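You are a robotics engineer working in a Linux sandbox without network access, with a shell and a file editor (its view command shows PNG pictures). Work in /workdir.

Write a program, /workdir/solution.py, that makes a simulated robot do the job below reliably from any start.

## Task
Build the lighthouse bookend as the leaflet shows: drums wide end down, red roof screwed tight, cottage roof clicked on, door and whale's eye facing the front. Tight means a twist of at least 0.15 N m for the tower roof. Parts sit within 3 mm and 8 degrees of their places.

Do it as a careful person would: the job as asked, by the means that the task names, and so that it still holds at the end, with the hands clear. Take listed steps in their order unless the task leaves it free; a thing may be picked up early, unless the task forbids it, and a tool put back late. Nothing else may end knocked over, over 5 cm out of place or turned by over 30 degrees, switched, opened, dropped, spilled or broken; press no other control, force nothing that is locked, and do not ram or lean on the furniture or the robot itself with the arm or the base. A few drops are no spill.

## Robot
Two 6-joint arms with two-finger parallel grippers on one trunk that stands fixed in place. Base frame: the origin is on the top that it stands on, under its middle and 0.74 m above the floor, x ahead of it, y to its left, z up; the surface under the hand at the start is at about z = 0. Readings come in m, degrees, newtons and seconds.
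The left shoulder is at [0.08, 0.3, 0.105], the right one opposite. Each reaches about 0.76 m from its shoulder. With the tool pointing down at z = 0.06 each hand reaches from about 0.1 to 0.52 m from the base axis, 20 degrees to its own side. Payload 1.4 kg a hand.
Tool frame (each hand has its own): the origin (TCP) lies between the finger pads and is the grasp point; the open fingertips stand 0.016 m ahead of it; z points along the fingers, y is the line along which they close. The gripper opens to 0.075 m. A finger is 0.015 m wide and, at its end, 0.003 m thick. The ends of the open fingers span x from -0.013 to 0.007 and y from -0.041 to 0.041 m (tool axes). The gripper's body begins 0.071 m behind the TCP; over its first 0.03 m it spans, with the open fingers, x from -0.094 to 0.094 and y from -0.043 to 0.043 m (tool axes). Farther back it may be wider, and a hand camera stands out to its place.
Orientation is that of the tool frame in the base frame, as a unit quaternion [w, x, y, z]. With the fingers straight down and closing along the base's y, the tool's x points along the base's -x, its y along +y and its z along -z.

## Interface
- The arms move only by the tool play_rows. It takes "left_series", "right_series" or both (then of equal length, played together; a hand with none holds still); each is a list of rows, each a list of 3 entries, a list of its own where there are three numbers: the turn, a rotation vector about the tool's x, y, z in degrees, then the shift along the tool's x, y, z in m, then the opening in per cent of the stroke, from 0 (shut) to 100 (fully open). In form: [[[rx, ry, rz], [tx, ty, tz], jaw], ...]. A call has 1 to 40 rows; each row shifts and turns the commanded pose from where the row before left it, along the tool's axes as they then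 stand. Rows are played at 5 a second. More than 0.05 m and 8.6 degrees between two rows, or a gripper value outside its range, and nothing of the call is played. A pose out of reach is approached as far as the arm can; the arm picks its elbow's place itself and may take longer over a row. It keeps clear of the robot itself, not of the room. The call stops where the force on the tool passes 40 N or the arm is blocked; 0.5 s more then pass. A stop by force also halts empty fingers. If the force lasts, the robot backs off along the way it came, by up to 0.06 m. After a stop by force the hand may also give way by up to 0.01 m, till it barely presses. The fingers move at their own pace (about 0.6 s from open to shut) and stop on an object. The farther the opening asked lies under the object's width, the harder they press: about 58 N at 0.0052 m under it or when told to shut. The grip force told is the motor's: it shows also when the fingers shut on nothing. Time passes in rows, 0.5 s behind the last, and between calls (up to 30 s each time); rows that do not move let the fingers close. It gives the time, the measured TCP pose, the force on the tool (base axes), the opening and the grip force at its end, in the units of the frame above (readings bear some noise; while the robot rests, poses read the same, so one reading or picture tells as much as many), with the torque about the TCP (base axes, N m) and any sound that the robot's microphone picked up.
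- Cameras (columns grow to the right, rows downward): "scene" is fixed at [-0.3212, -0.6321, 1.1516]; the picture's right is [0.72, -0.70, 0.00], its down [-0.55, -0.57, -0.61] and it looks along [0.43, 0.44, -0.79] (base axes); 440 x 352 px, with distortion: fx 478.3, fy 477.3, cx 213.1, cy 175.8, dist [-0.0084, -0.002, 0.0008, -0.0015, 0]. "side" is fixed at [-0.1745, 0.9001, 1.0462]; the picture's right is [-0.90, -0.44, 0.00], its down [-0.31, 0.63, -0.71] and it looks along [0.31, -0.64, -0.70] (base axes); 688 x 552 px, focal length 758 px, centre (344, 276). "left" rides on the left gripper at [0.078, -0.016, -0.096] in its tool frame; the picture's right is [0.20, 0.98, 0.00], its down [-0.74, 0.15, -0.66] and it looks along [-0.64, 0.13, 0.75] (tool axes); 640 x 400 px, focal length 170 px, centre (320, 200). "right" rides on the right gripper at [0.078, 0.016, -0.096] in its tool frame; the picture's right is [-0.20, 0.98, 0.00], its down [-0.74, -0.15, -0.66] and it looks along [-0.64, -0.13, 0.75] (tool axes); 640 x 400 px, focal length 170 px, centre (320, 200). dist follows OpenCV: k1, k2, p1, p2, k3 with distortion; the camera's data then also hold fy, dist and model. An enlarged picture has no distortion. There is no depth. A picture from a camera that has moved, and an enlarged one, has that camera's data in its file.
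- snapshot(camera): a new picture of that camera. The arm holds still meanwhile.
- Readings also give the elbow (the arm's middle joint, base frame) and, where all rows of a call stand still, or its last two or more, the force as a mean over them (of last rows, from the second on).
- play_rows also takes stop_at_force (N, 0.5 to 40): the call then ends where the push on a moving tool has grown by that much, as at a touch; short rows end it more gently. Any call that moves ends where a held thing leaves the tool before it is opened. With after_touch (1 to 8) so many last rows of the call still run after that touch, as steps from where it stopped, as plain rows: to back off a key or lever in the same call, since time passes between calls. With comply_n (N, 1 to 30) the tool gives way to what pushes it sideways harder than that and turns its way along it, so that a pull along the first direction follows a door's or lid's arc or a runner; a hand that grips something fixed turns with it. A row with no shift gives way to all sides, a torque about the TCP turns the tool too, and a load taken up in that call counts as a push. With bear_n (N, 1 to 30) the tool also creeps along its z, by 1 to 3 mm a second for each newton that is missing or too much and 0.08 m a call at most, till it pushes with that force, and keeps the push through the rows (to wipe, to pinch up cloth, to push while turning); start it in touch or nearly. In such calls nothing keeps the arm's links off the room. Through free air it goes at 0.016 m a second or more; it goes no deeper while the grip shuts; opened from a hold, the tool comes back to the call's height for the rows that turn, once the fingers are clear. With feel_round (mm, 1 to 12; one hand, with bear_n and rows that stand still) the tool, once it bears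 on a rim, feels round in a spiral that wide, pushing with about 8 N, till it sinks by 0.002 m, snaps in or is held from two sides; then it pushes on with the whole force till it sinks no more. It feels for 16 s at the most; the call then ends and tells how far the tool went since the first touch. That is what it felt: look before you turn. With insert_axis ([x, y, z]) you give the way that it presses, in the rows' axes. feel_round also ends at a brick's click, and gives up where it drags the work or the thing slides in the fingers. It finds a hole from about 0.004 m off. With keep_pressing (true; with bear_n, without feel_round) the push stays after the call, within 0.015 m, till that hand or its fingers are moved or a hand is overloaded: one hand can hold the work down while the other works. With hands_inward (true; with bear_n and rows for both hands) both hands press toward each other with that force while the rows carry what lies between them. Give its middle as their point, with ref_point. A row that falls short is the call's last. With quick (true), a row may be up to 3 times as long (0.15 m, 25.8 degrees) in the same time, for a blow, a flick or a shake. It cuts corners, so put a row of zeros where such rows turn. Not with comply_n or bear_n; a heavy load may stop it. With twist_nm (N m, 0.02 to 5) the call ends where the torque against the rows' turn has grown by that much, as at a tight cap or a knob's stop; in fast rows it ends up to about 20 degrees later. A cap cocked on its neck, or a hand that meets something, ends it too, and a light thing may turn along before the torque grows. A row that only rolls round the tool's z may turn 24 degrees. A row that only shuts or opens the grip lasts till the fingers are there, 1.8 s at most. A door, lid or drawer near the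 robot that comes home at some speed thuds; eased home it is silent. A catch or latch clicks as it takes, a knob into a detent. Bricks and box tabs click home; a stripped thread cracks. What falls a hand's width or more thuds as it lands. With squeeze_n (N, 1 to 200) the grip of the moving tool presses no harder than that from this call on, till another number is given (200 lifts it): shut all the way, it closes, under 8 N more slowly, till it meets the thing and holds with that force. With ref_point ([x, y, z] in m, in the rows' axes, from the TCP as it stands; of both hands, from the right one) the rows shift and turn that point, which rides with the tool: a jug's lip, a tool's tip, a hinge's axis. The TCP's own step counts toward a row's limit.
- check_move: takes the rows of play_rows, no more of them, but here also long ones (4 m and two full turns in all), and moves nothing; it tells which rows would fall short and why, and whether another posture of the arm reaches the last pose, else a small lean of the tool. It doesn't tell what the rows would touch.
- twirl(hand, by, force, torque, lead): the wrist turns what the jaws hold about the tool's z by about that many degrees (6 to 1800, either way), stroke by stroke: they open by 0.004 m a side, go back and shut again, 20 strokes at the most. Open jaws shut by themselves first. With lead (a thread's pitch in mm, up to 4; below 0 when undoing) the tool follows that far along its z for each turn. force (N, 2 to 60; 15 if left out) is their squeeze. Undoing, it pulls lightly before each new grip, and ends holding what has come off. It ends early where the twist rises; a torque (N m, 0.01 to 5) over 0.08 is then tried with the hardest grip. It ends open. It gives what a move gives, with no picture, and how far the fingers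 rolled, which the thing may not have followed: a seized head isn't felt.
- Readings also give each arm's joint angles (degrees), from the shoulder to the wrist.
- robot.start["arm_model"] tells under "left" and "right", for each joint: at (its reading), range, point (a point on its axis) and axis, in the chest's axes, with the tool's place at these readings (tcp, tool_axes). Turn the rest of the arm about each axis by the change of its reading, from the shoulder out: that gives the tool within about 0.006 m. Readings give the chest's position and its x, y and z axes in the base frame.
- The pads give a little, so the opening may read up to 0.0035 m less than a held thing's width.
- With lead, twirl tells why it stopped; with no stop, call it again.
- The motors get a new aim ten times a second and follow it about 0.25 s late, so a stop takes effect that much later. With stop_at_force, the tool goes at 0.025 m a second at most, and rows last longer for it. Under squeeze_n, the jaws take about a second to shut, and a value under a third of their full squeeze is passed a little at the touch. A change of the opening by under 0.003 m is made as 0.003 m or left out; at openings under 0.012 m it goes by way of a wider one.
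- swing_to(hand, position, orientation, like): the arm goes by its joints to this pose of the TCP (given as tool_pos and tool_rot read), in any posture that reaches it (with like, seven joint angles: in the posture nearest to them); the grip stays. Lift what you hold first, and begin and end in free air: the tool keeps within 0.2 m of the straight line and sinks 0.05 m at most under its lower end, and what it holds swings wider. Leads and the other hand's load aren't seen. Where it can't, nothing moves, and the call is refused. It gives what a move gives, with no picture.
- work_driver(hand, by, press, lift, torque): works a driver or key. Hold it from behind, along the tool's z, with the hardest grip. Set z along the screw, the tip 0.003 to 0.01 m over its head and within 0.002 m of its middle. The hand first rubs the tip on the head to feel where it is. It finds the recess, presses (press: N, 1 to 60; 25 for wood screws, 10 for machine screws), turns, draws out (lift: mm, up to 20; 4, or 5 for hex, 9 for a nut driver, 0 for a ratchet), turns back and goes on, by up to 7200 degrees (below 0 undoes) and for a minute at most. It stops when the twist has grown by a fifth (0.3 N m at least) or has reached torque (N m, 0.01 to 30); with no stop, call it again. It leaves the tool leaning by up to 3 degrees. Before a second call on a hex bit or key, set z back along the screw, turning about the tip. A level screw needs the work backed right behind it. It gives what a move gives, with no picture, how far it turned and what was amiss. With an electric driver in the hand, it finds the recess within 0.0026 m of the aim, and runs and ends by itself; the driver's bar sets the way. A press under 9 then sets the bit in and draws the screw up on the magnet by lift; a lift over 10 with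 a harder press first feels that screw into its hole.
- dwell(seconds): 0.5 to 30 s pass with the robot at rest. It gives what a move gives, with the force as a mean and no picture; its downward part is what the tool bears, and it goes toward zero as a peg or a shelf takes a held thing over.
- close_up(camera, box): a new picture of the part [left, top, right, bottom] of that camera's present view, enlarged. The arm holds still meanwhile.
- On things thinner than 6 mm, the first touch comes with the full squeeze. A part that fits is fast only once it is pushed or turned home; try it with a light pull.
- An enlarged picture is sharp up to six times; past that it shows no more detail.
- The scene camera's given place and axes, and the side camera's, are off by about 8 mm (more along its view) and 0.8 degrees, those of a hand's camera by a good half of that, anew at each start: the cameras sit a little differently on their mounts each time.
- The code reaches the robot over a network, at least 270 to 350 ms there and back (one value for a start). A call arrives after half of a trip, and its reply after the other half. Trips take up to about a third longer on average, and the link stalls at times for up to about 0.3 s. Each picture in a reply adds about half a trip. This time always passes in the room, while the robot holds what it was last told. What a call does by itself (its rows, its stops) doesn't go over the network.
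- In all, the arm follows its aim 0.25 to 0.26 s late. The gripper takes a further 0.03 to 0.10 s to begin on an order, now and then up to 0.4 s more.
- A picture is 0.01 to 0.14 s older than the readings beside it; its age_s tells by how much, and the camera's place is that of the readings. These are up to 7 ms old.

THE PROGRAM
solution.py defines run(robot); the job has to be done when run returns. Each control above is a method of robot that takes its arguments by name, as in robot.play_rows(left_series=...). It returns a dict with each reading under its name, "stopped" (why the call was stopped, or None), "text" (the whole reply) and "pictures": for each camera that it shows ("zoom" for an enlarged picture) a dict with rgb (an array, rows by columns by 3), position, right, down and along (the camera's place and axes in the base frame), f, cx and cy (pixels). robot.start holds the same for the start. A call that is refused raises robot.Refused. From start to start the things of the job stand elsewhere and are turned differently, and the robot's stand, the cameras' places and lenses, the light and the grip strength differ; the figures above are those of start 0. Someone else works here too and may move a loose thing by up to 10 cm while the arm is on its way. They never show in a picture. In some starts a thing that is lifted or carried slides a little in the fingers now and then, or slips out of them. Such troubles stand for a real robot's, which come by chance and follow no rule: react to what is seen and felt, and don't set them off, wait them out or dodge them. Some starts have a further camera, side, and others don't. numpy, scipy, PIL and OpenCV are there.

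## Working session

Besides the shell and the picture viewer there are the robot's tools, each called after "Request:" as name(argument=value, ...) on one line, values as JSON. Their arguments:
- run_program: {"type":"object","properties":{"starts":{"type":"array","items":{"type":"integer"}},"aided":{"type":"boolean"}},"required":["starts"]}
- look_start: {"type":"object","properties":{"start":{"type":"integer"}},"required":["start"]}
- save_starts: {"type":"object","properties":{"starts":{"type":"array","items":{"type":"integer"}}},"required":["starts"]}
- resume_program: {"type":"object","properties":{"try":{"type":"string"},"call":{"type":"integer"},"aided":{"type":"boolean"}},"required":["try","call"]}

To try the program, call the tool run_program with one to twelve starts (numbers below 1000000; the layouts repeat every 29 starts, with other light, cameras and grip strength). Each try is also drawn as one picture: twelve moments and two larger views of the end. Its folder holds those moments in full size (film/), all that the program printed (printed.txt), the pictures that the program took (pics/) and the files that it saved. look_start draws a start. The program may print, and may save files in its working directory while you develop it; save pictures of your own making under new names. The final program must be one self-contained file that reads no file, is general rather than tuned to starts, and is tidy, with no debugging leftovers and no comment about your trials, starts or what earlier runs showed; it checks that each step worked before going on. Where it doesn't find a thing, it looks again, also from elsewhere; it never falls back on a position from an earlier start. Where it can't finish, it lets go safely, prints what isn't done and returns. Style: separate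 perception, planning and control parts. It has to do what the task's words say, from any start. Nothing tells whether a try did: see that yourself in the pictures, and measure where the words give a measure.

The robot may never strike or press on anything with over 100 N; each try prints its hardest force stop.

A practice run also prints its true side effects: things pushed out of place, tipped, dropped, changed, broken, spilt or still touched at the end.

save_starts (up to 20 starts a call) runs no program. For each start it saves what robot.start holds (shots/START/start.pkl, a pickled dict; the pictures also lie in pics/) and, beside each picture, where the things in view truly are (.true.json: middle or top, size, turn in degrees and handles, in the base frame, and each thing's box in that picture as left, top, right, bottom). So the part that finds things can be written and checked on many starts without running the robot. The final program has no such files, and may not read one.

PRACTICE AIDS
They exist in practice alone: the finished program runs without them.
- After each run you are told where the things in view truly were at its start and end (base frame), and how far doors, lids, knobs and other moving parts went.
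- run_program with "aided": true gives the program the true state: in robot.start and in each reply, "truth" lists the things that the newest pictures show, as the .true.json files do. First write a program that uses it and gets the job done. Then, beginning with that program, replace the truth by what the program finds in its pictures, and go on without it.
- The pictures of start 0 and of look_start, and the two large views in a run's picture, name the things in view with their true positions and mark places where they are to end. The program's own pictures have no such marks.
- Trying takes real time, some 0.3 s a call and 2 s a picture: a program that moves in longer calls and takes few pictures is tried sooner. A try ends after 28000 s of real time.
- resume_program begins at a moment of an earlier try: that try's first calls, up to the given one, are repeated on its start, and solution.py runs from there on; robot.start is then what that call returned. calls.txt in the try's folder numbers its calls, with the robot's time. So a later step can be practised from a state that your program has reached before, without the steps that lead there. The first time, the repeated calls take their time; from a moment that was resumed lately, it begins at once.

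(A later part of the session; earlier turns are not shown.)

```bash
cd /workdir && wc -l src/*.py && cat src/job.py
```

```text
  132 src/arm.py
   35 src/arm0.py
   83 src/calib.py
   75 src/dev.py
  338 src/job.py
  111 src/kin.py
   29 src/log.py
  314 src/plan.py
   11 src/resume.py
  343 src/scene.py
  128 src/shapes.py
  105 src/solid.py
  273 src/vis.py
 1977 total
from arm import *

SURVEY = [(-50, 0), (-35, -90), (0, 0), (35, 90), (55, 0)]
SQUEEZE = 30


class Job:
    """Takes the steps of the leaflet one by one, and checks each."""

    def __init__(self, robot):
        self.robot = robot
        self.scene = Scene()
        self.planner = Planner(self.scene)
        self.arms = {hand: Arm(robot, hand, self.scene) for hand in HANDS}
        self.mounted = set()
        self.tight = False

    # Getting about

    def go(self, arm, goal, but=()):
        """Takes the hand to a posture by a clear route; the other arm makes room first."""
        for other in self.arms.values():
            if other is not arm and np.abs(other.joints - PARKED[other.hand]).max() > 0.2:
                other.travel(self.planner.route(other.hand, other.joints, PARKED[other.hand], other.gap)[1:])
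        arm.travel(self.planner.route(arm.hand, arm.joints, goal, arm.gap, but)[1:])

    def approach(self, arm, T):
        """Goes to a pose. Near the base it first looks from above whether the base is still where it was."""
        goal, before = ik(arm.hand, T), self.scene.poses[BASE]
        above = self.planner.overlook(arm.hand, goal)
        if np.linalg.norm(T[:2, 3] - before[:2, 3]) < 0.3 and T[2, 3] < ROD_TOP:
            self.go(arm, above)
            view = arm.view()
            if view.shows(inv(view.camera) @ before, DECK * UP):
                self.scene.find_base(view)
            if pose_gap(before, self.scene.poses[BASE]) > 0.015:
                return False
        self.go(arm, goal)
        return True

    # Looking

    def look_round(self, arm):
        """Looks for the base and all loose parts from where the hand is. Tells whether it could."""
        scene, view = self.scene, arm.view()
        if arm.hand not in self.mounted and scene.calibrate_fingers(view):
            self.mounted.add(arm.hand)
        fit = scene.find_base(view)
        log('survey', arm.hand, arm.hand in self.mounted, fit and fit.quality, np.degrees(arm.offsets))  # DEV
        if arm.hand in scene.calibrated:
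            held = [part for part, _ in scene.held.values()]
            scene.find_parts(view, [part for part in PARTS if part not in scene.seated + held])
            scene.ground.see(view)
        return arm.hand in scene.calibrated

    def survey(self):
        """Raises both hands and looks all over the table with each."""
        for arm in self.arms.values():
            heading = arm.joints[0]
            arm.line(pose(tool_rot(heading, 0.5), arm.tool[:3, 3] + rot_z(heading) @ [-0.03, 0, 0.12]), 0.02)
            arm.travel([PARKED[arm.hand]])
        for arm in self.arms.values():
            postures = survey_postures(arm.hand, SURVEY)
            spare = survey_postures(arm.hand, [(-75, 45), (-75, -45), (-25, 45), (-25, -45), (15, -45)])
            while postures:
                arm.travel([postures[0]])
                if self.look_round(arm):
                    postures.pop(0)
                elif spare:
                    postures = postures[1:2] + [spare.pop(0)] + postures[2:] + postures[:1]
                else:
                    break
            arm.travel([PARKED[arm.hand]])
        log('found', np.array([self.scene.merit.get(p, 0) for p in PARTS]), len(self.scene.unsure))  # DEV

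    def hunt(self, part, place=None):
        """Looks for a part or the base from more and more places, until it is found."""
        scene = self.scene
        near = [] if place is None else self.planner.vantages(place)[:4]
        for hand, q in near + [(hand, q) for hand in HANDS for q in survey_postures(hand, SURVEY)]:
            if self.arms[hand].gap < 0.06 and hand not in scene.held:
                self.arms[hand].jaw = 100.0
            self.go(self.arms[hand], q)
            self.look_round(self.arms[hand])
            if part in scene.poses and part not in scene.unsure:
                return
        raise Setback(f'the {part.name} is nowhere to be seen')

    def measure(self, arm, part, turn):
        """Looks at the held part and the base in one picture. Gives the tool's pose that seats it, and how far off it is."""
        scene, view = self.scene, arm.view()
        picture = scene.see_held(view)
        if picture is None:
            raise Setback(f'the {part.name} is not seen in the fingers')
        fit = scene.find_base(view, [picture])
        keep('base', view.last, [(built_shape(tuple(scene.seated)), view.basefit.T)], view.own())  # DEV
        if fit is None:
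            log('  no base', view.basefit.quality)  # DEV
            raise Setback('the base is not in sight')
        seat, grasp = view.camera @ fit.T @ part.seat, scene.held[arm.hand][1]
        miss = inv(seat) @ view.camera @ view.tool @ grasp
        turn = pose(rot_z(turn if part.turns else yaw_of(miss)))
        log('  aim', fit.quality, mm(miss @ inv(turn)), 'entry %.0f' % (threading_height(part) * 1e3), tru('base'), tru(part.name))  # DEV
        return seat @ turn @ inv(grasp), miss @ inv(turn)

    # Taking and setting down

    def hold_on(self, arm, part):
        if arm.gap < 0.6 * min(width for width in part.widths if width):
            raise Setback(f'the {part.name} has slipped from the fingers')

    def come_over(self, part):
        """Brings a hand over the part and has a close look; plans anew where the part is not as it was. Gives the leg."""
        scene = self.scene
        for _ in range(6):
            if part not in scene.poses or part in scene.unsure:
                self.hunt(part, scene.poses[part][:3, 3] if part in scene.poses else None)
            before, leg = scene.poses[part], self.planner.next_leg(part)
            if leg is None:
                raise Setback(f'the {part.name} cannot be reached')
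            arm, grip = self.arms[leg.grasp.hand], grip_pose(part, *leg.grasp[1:])
            log('PICK', part.name, leg.grasp.hand, round(np.degrees(leg.grasp.lean)), leg.grasp.step, leg.cost)  # DEV
            self.attempt = (arm.hand, before @ grip)
            arm.jaw = 100 * opening(part, leg.grasp.step) / OPEN
            if not self.approach(arm, raised(before @ grip, LIFT)):
                continue
            view = arm.view()
            if not scene.find_again(part, view, 0.035):
                scene.forget(part)
                scene.find_parts(view, [part])
                if part not in scene.poses:
                    self.hunt(part, before[:3, 3])
                continue
            scene.ground.see(view)
            T, gap = scene.poses[part] @ grip, opening(part, leg.grasp.step)
            cost = self.planner.cost(self.planner.space_at(part, scene.poses[part], False), arm.hand, part, T, gap, False)
            if part not in scene.unsure and pose_gap(before, scene.poses[part]) < 0.04 and cost < leg.cost + 0.7:
                return leg
        raise Setback(f'no hand gets over the {part.name}')

    def take(self, part, grasp):
        """Grips the part under the hand and lifts it."""
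        scene, arm, grip = self.scene, self.arms[grasp.hand], grip_pose(part, *grasp[1:])
        clear = part.height - part.tips + 0.006
        for _ in range(3):
            before = scene.poses[part]
            arm.line(raised(before @ grip, clear), rest=1)
            if not scene.find_again(part, arm.view(), 0.008):
                raise Setback(f'the {part.name} is no longer under the hand')
            if pose_gap(raised(scene.poses[part] @ grip, clear), arm.tool) < 0.006:
                break
        goal = scene.poses[part] @ grip
        arm.line(raised(goal, clear - 0.002))
        short = arm.settle(goal, 0.0013)
        log('  at part', short * 1e3, mm(inv(goal) @ arm.tool), np.array(arm.read('ft_force')))  # DEV
        if short > 0.006:
            raise Setback(f'the fingers do not get down beside the {part.name}')
        arm.grip(0, squeeze_n=SQUEEZE)
        log('  gripped', arm.gap * 1e3, arm.read('gripper_force'), mm(inv(goal) @ arm.tool))  # DEV
        if abs(arm.gap + 0.001 - part.width(grasp.step * STEP)) > 0.004:
            raise Setback(f'the fingers did not close on the {part.name} as they should')
        scene.held[arm.hand] = (part, inv(arm.tool) @ scene.poses[part])
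        scene.forget(part)
        arm.line(raised(goal, LIFT), 0.008)
        self.hold_on(arm, part)
        if scene.see_held(arm.view()) is None:
            raise Setback(f'the {part.name} is not seen in the fingers')

    def let_go(self, arm, rise):
        """Opens the fingers a little and draws the hand straight up."""
        arm.grip(arm.gap + 0.011)
        self.scene.held.pop(arm.hand, None)
        arm.line(raised(arm.aim, rise), 0.008)
        arm.recall()

    def set_down(self, arm, part, goal):
        """Stands the held part on the table."""
        scene = self.scene
        for _ in range(3):
            if self.approach(arm, raised(goal @ inv(scene.held[arm.hand][1]), LIFT)):
                break
        self.hold_on(arm, part)
        scene.see_held(arm.view())
        T = goal @ inv(scene.held[arm.hand][1])
        arm.line(raised(T, 0.015), 0.008)
        arm.press(3)
        place = arm.tool @ scene.held[arm.hand][1]
        log('  set down', mm(inv(goal) @ place))  # DEV
        self.let_go(arm, LIFT)
        scene.poses[part] = upright(*place[:3, 3], yaw_of(place) if part.turns else 0.0)
        scene.find_again(part, arm.view(), 0.015)

    # Building

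    def come_to_seat(self, arm, part):
        """Brings the held part over its seat. Gives how it is turned there, or None where this grip won't do."""
        scene, entry = self.scene, threading_height(part)
        for _ in range(4):
            before, seat = scene.poses[BASE], self.planner.seat(part)
            cost, goal = self.planner.best_turn(arm.hand, seat, arm.gap + 0.019, True)
            log('PUT', cost)  # DEV
            if cost > 6:
                return None
            self.attempt = (arm.hand, goal @ inv(scene.held[arm.hand][1]))
            if self.approach(arm, raised(self.attempt[1], entry + HOVER)):
                self.hold_on(arm, part)
                turn = yaw_of(inv(seat) @ goal)
                aim, _ = self.measure(arm, part, turn)
                if pose_gap(before, scene.poses[BASE]) < 0.02 and pose_gap(aim, self.attempt[1]) < 0.025:
                    return turn, aim
        raise Setback('the base does not stay in its place')

    def insert(self, arm, part, turn, aim):
        """Lowers the held part onto its seat; where it bears on a rim, lifts it, mends the aim and tries again."""
        entry, offset = threading_height(part), np.zeros(3)
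        arm.line(raised(aim, entry + 0.008), 0.006, rest=1)
        for attempt in range(9):
            aim, miss = self.measure(arm, part, turn)
            aligned = np.linalg.norm(miss[:2, 3] - offset[:2]) < 0.0009 and pose_gap(pose(miss[:3, :3]), np.eye(4)) < 0.004
            if attempt and (miss[2, 3] < entry - 0.0025 or aligned):
                if self.push_home(arm, part, turn, aim, miss):
                    return
                offset = 0.0008 * rot_z(2.4 * attempt)[:, 0]
            aim[:2, 3] += (arm.aim[:3, 3] - arm.tool[:3, 3] + self.scene.poses[BASE][:3, :3] @ offset)[:2]
            arm.line(raised(arm.aim, aim[2, 3] + entry + 0.007 - arm.aim[2, 3]), 0.006)
            arm.line(raised(aim, entry + 0.007), 0.004)
            arm.line(raised(aim, entry - 0.006), 0.003, rest=1)
            self.hold_on(arm, part)
        raise Setback(f'the {part.name} does not go onto its seat')

    def push_home(self, arm, part, turn, aim, miss):
        """Takes a part that has found its seat the rest of the way. Tells whether it went."""
        entry = threading_height(part)
        if part.turns:
            arm.grip(0, squeeze_n=200)
            for force in (16, 24, 31) if part is COTTAGE_ROOF else (8, 18):
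                arm.press(force)
                clicked = bool(arm.reply.get('heard'))
                arm.press(1, rows=3)
                _, miss = self.measure(arm, part, turn)
                if miss[2, 3] < (0.002 if clicked else 0.0012):
                    return True
                if np.linalg.norm(miss[:2, 3]) > 0.0015:
                    break
            return False
        if miss[2, 3] > entry - 0.0025:
            arm.line(raised(arm.aim, -0.005), 0.003, rest=1)
            aim, miss = self.measure(arm, part, turn)
            if miss[2, 3] > entry - 0.0025:
                return False
        if part in RINGS:
            arm.line(raised(aim, release_height(part, aim)), 0.005, rest=1)
        return True

    def confirm(self, arm, part):
        """Checks that a part that was let go sits on its seat."""
        scene, view = self.scene, arm.view()
        base = scene.find_base(view)
        seat = (base.T if base else inv(view.camera) @ scene.poses[BASE]) @ part.seat
        turns = [pose(rot_z(np.pi))] if part is COTTAGE_ROOF else []
        fit, _ = scene.fit_near(part, view, seat)
        off = inv(seat) @ fit.T
        log('  CONFIRM', base and base.quality, fit.quality, mm(off), tru(part.name))  # DEV
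        scene.seated.append(part)
        scene.set_base(scene.poses[BASE])

    def build_in(self, part):
        """One go at getting a part onto its seat, or onto a spot from which that can be done."""
        leg = self.come_over(part)
        arm = self.arms[leg.grasp.hand]
        self.take(part, leg.grasp)
        if np.linalg.norm(leg.goal[:3, 3] - self.planner.seat(part)[:3, 3]) > 0.03:
            return self.set_down(arm, part, leg.goal)
        plan = self.come_to_seat(arm, part)
        if plan is None:
            raise Setback(f'the {part.name} cannot be put in place with this grip')
        self.insert(arm, part, *plan)
        if part is TOWER_ROOF:
            self.start_thread(arm)
        self.let_go(arm, 0.03)
        self.confirm(arm, part)
        if part in RINGS:
            arm.line(raised(arm.aim, max(0.0, ROD_TOP + 0.025 - arm.aim[2, 3])))

    def start_thread(self, arm):
        pass

    def tighten(self):
        """Screws the roof down stroke by stroke, till it takes the twist twice with the roof on the lantern."""
        scene, part = self.scene, TOWER_ROOF
        cost, grasp, sweep = self.planner.stroke(self.planner.seat(part))
        log('SCREW', cost, grasp, np.degrees(sweep))  # DEV
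        arm, grip = self.arms[grasp.hand], grip_pose(part, *grasp[1:])
        arm.jaw = 100 * opening(part, 0) / OPEN
        self.go(arm, ik(arm.hand, raised(self.planner.seat(part) @ grip, 0.04)))
        stops = 0
        for stroke in range(int(6 * 2 * np.pi / sweep)):
            view = arm.view()
            base = scene.find_base(view)
            seat = (base.T if base else inv(view.camera) @ scene.poses[BASE]) @ part.seat
            fit, _ = scene.fit_near(part, view, seat @ pose(None, 0.002 * UP))
            log('  roof', mm(inv(seat) @ fit.T), tru(part.name))  # DEV
            axis = (view.camera @ fit.T)[:3, 3]
            goal = upright(*axis, yaw_of(self.planner.seat(part))) @ grip
            if stroke == 0:
                arm.line(raised(goal, 0.03))
            arm.settle(goal, 0.0012)
            arm.grip(0, squeeze_n=40)
            start = arm.aim
            arm.line(raised(start, -0.002))
            free = arm.swivel(axis, -sweep, 0.09, twist_nm=0.2)
            turned = yaw_of(start @ inv(arm.aim)) % (2 * np.pi)
            log('  stroke', free, np.degrees(turned), np.array(arm.read('torque')), extra(arm.reply))  # DEV
            arm.grip(0.046)
            stops = 0 if free else stops + 1
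            if stops == 2:
                self.tight = True
                break
            arm.swivel(axis, turned, 0.13)
        arm.line(raised(arm.aim, 0.04))

    def run(self):
        self.survey()
        for part in PARTS:
            while part not in self.scene.seated:
                self.build_in(part)
        self.tighten()
        for arm in self.arms.values():
            self.go(arm, PARKED[arm.hand])


def run(robot):
    robot = Spy(robot)  # DEV
    try:
        Job(robot).run()
    except Setback as why:
        print(why)
        log('SETBACK', why)  # DEV
```

```bash
cd /workdir && cat src/arm.py src/shapes.py
```

```text
from plan import *
from log import *  # DEV


def between(A, B, share):
    return pose(A[:3, :3] @ rot(share * rotvec(A[:3, :3].T @ B[:3, :3])), A[:3, 3] + share * (B[:3, 3] - A[:3, 3]))


class Setback(Exception):
    """A step did not work out and has to be planned anew."""


class Arm:
    """One arm. Its methods take true poses and joint angles; the calibration turns them into the robot's readings."""

    def __init__(self, robot, hand, scene):
        self.robot, self.hand, self.scene = robot, hand, scene
        self.reply = robot.start
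        self.command = self.reading
        self.trust = 8
        self.jaw = 100.0

    def read(self, name):
        return self.reply[f'{self.hand}_{name}']

    @property
    def reading(self):
        return pose(from_quat(self.read('tool_rot')), self.read('tool_pos'))

    @property
    def gap(self):
        return self.read('gripper_width')

    @property
    def offsets(self):
        return self.scene.calibration.offsets(self.hand)

    def joints_at(self, reading):
        q = ik(self.hand, reading)
        return (to_canon(self.hand, self.read('joint angles')) if q is None else q) + self.offsets

    @property
    def joints(self):
        return self.joints_at(self.reading)

    @property
    def tool(self):
        return fk(self.hand, self.joints)

    @property
    def aim(self):
        """The true pose that the arm is told to hold."""
        return fk(self.hand, self.joints_at(self.command))

    def view(self):
        return View(self.robot, self.hand, self.gap, self.scene)

    def rows(self, path):
        poses = [self.command] + [fk(self.hand, q - self.offsets) for q in path]
        steps = [twist(inv(A) @ B) for A, B in zip(poses, poses[1:])]
        return [[np.degrees(step[:3]).tolist(), step[3:].tolist(), self.jaw] for step in steps], poses[-1]

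    def play(self, path, **options):
        """Plays one row for each posture of the path. Tells whether all were played."""
        for first in range(0, len(path), 40):
            rows, self.command = self.rows(path[first:first + 40])
            self.reply = self.robot.play_rows(**{f'{self.hand}_series': rows}, **options)
            cut = self.reply['stopped'] or any('out of reach' in key for key in self.reply)
            if cut: log('   stop', self.reply['stopped'], [(k, self.reply[k]) for k in self.reply if 'out of reach' in k])  # DEV
            if cut or 'bear_n' in options:
                self.command, self.trust = self.reading, 0
            if 'bear_n' in options or cut: log('   extra', extra(self.reply))  # DEV
            if cut:
                return False
        return True

    def recall(self):
        """The robot's own aim is lost after a stop; in free air the readings tell where it lies."""
        self.trust = min(self.trust + 1, 8)
        self.command = between(self.command, self.reading, 1 / self.trust)

    def travel(self, route):
        """Goes through these postures, starting and ending gently."""
        route = np.array([self.joints_at(self.command), *route])
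        fine = np.vstack([np.linspace(a, b, 30, endpoint=False) for a, b in zip(route, route[1:])] + [route[-1]])
        poses = [fk(self.hand, q) for q in fine]
        steps = np.array([twist(inv(A) @ B) for A, B in zip(poses, poses[1:])]).reshape(-1, 2, 3)
        run = np.append(0, np.cumsum((np.linalg.norm(steps, axis=2) / [0.13, 0.04]).max(1) + 1e-9))
        pace = np.concatenate([[0.3, 0.65], np.ones(int(max(run[-1] - 1.2, 0))), [0.65, 0.35, 0.15, 0.05]])
        at = np.cumsum(pace) / pace.sum() * run[-1]
        path = np.array([np.interp(at, run, joint) for joint in fine.T]).T
        if not self.play(list(path)):
            raise Setback('the arm did not get through')
        self.recall()

    def trace(self, poses, **options):
        path = [ik(self.hand, T) for T in poses]
        if any(margin(q) < -0.1 for q in path):
            raise Setback('a pose is out of reach')
        return self.play(path, **options)

    def line(self, goal, step=0.012, rest=0, **options):
        """Goes straight to a pose, by `step` metres a row, and stands still for `rest` rows."""
        start = self.aim
        change = twist(inv(start) @ goal)
        count = int(max(np.linalg.norm(change[:3]) / min(0.12, 8 * step), np.linalg.norm(change[3:]) / step)) + 1
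        return self.trace([between(start, goal, k / count) for k in range(1, count + 1)] + [goal] * rest, **options)

    def settle(self, goal, tolerance):
        """Goes to a pose nearby, and makes up for what the soft joints leave short. Gives what is still missing."""
        self.line(goal, 0.006, rest=1)
        for _ in range(3):
            short = goal[:3, 3] - self.tool[:3, 3]
            if not tolerance < np.linalg.norm(short) < 0.008:
                break
            self.line(pose(self.aim[:3, :3], self.aim[:3, 3] + 0.6 * short), rest=1)
        return float(np.linalg.norm(goal[:3, 3] - self.tool[:3, 3]))

    def swivel(self, axis, angle, step, **options):
        """Turns the hand about the upright line through a point, by `step` radians a row."""
        start, count = self.aim, int(abs(angle) / step) + 1
        turns = [pose(None, axis) @ pose(rot_z(angle * k / count)) @ pose(None, -axis) for k in range(1, count + 1)]
        return self.trace([turn @ start for turn in turns], **options)

    def grip(self, gap, **options):
        self.jaw = float(np.clip(100 * gap / OPEN, 0, 100))
        self.reply = self.robot.play_rows(**{f'{self.hand}_series': [[[0, 0, 0], [0, 0, 0], self.jaw]]}, **options)

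    def press(self, force, rows=5, **options):
        """Bears straight down with this force."""
        down = (-self.tool[2, :3]).tolist()
        return self.play([self.joints_at(self.command)] * rows, bear_n=force, insert_axis=down, **options)
from solid import *

MM = 0.001
FRONT = np.array([0.0, -1.0, 0.0])

# The base's own frame: x along it with the upright at -x, the front at -y, the origin under its middle.
DECK, ROD_TOP = 0.024, 0.166
ROD, SLOT, PEGS = np.array([-0.022, 0.018]), np.array([0.040, -0.038]), np.array([0.066, 0.026])
TRAY_FLOOR = 0.006


def base_shape(rod=True):
    arc = [(side * (29 + 31 * np.cos(a)), 100 + 31 * np.sin(a)) for side in (-1, 1) for a in np.linspace(0, np.pi / 2, 7)]
    return Shape([
        box((-0.096, 0.112), (-0.06, 0.06), (0.004, DECK), 'sea'),
        box((-0.112, 0.112), (-0.06, 0.06), (0.0, 0.004), 'plain'),
        slab(np.array(arc + [(-60, 4), (60, 4)]) * MM, 0, (-0.112, -0.096), 'wood'),
        *[lathe([(0.004, DECK), (0.004, ROD_TOP - 0.003), (0.002, ROD_TOP - 0.0005)], 'plain', ROD, 20)] * rod,
        box(SLOT[0] + [-0.0122, 0.0122], SLOT[1] + [-0.0062, 0.0062], (DECK, DECK + 5e-5), 'plain', decal=UP),
        *[lathe([(0.003, DECK), (0.003, DECK + 0.011)], 'wood', PEGS + [dx, 0], 20) for dx in (-0.012, 0.012)]])


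def ring_shape(material, foot, top, height, bevel=0.0006):
    profile = [(foot - bevel, 0), (foot, bevel), (top, height - bevel), (top - bevel, height)]
    return Shape([lathe(profile, material, sides=40),
                  lathe([(0.0043, height), (0.0043, height + 5e-5)], 'plain', sides=20, decal=UP)])


def tower_roof_shape():
    return Shape([lathe([(0.0165, 0), (0.0166, 0.0104)], 'red', sides=40),
                  lathe([(0.0166, 0.0104), (0.0021, 0.0255)], 'red', sides=40),
                  lathe([(0.0033, 0.0255), (0.0033, 0.0275), (0.002, 0.0307), (0.0005, 0.0316)], 'plain', sides=16)])


def cottage_shape():
    wall = (-0.01605, -0.016)
    return Shape([box((-0.022, 0.022), (-0.016, 0.016), (0, 0.0258), 'white'),
                  lathe([(0.003, 0.0258), (0.003, 0.0323)], 'wood', sides=20),
                  box((-0.005, 0.005), wall, (0.0004, 0.0188), 'green', decal=FRONT),
                  *[box((side * 0.009, side * 0.0171), wall, (0.0107, 0.0198), 'navy', decal=FRONT) for side in (-1, 1)]])


def cottage_roof_shape():
    return Shape([box((-0.025, 0.025), (-0.0191, 0.0191), (0, 0.0085), 'teal'),
                  slab([(-0.0191, 0.0085), (0.0191, 0.0085), (0, 0.0218)], 0, (-0.025, 0.025), 'teal')])


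def whale_shape():
    """Origin under the middle of the tenon, tail towards +x, painted side towards -y."""
    body = [(-27.4, 12), (-28.1, 16.9), (-27.4, 22.8), (-24.8, 28.1), (-19.2, 33.1), (-12.8, 35.9), (-5.9, 36.5), (1, 35.8),
            (6.9, 32.9), (11.1, 29.5), (15.6, 22.3), (16.5, 12)]
    stem = [(12.6, 12), (19.8, 12), (26.9, 30.4), (21.6, 30.4), (15.6, 22.3)]
    fluke = [(21.6, 30.4), (26.9, 30.4), (32.9, 37.8), (15.7, 37.8)]
    belly = [(-27.4, 12), (-27.4, 14.5), (-20, 16.6), (-10, 17.2), (0, 15.8), (8.4, 12)]
    eye = [(-16.3 + 2.45 * np.cos(a), 25.9 + 2.45 * np.sin(a)) for a in np.arange(14) * np.pi / 7]
    pieces = [np.array(piece) * MM for piece in (body, stem, fluke)]
    return Shape([*[slab(piece, 1, (-0.00605, 0.00605), 'wood') for piece in pieces],
                  *[slab(piece, 1, (-0.00609, -0.00605), 'navy', edges=False) for piece in pieces],
                  slab(np.array(belly) * MM, 1, (-0.00613, -0.00605), 'plain', edges=False),
                  slab(np.array(eye) * MM, 1, (-0.00613, -0.00605), 'plain', decal=FRONT),
                  box((-0.012, 0.012), (-0.006, 0.006), (0, 0.012), 'wood', edges=False)])


@lru_cache(maxsize=None)
def finger_shape(gap_mm):
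    """Both fingers in the tool frame. A section is z, x from, x to, the inner face's offset and the thickness."""
    sections = np.array([(16, -0.4, 5.7, 0.4, 2.4), (14.8, -5.8, 6.4, 0, 3.0), (-11.7, -29.1, 6.4, 0.8, 6.7),
                         (-50, -73.4, 6.2, 4.7, 18.8), (-64, -90, 6.2, 5.5, 20)])
    solids = []
    for side in (-1, 1):
        corners = [[(x, side * (gap_mm / 2 + inner + t), z) for x in (x0, x1) for t in (0, thick)]
                   for z, x0, x1, inner, thick in sections]
        solids += [Solid(np.vstack(corners[a:b]) * MM, 'black', edges=a < 3) for a, b in ((0, 3), (2, 4), (3, 5))]
    return Shape(solids)


class Part:
    """A piece of the kit. Its frame has z up and its origin under its middle.

    seat: its origin on the finished base; turns: how many ways round it fits (0 for any);
    widths: across and along it, where it may be pinched; tips: the height of the fingertips on it.
    """

    def __init__(self, name, shape, colours, seat, turns, widths, tips):
        self.name, self.shape, self.colours = name, shape, [MAT[c] for c in colours]
        self.seat, self.turns, self.widths, self.tips = pose(None, seat), turns, widths, tips
        self.height = shape.points[:, 2].max()
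        self.radius = np.hypot(*shape.points[:, :2].T).max()
        self.middle = np.array([0, 0, self.height / 2])

    def width(self, heading):
        """The width between the fingers of a hand with this heading, or 0 where it can't be pinched so."""
        quarters = heading / (np.pi / 2)
        if not self.turns:
            return self.widths[0]
        return self.widths[round(quarters) % 2] if abs(quarters - round(quarters)) < 0.1 else 0.0

    def symmetry(self, steps):
        """The turns that leave it as it is, in so many steps to the circle."""
        return range(0, steps, steps // self.turns if self.turns else 1)


def tower_parts():
    parts, level = [], DECK
    for name, colour, foot, top, height, bevel in [
            ('rock disc', 'grey', 28, 27, 14, 0.9), ('large red drum', 'red', 25, 22.75, 24, 0.6),
            ('large white drum', 'white', 22.75, 20.5, 24, 0.6), ('small red drum', 'red', 20.5, 18.75, 20, 0.6),
            ('small white drum', 'white', 18.75, 17, 20, 0.6), ('gallery disc', 'black', 23, 23, 11, 0.6),
            ('lantern drum', 'yellow', 13, 13, 20, 0.6)]:
        shape = ring_shape(colour, foot * MM, top * MM, height * MM, bevel * MM)
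        parts.append(Part(name, shape, [colour], [*ROD, level], 0, [2 * foot * MM], max(2.5, height / 2 - 4) * MM))
        level += height * MM
    return parts, Part('tower roof', tower_roof_shape(), ['red'], [*ROD, level], 0, [0.033], 0.002)


BASE = Part('base', base_shape(), ['sea'], [0, 0, 0], 1, None, None)
WHALE = Part('whale', whale_shape(), ['wood', 'navy'], [*SLOT, DECK - 0.012], 1, [0.012, 0.0], 0.018)
WHALE_IN_STAND = Shape([*WHALE.shape.solids, box((-0.03, 0.03), (-0.018, 0.018), (-0.002, 0.012), 'wood')])
COTTAGE = Part('cottage', cottage_shape(), ['white'], [*PEGS, DECK], 1, [0.032, 0.044], 0.009)
COTTAGE_ROOF = Part('cottage roof', cottage_roof_shape(), ['teal'], [*PEGS, DECK + 0.026], 2, [0.038, 0.050], 0.002)
RINGS, TOWER_ROOF = tower_parts()
PARTS = [WHALE, COTTAGE, COTTAGE_ROOF, *RINGS, TOWER_ROOF]


@lru_cache(maxsize=None)
def built_shape(seated, rod=True):
    """The base with these parts on it."""
    return Shape(base_shape(rod).solids + [solid.shifted(part.seat[:3, 3]) for part in seated for solid in part.shape.solids])
```

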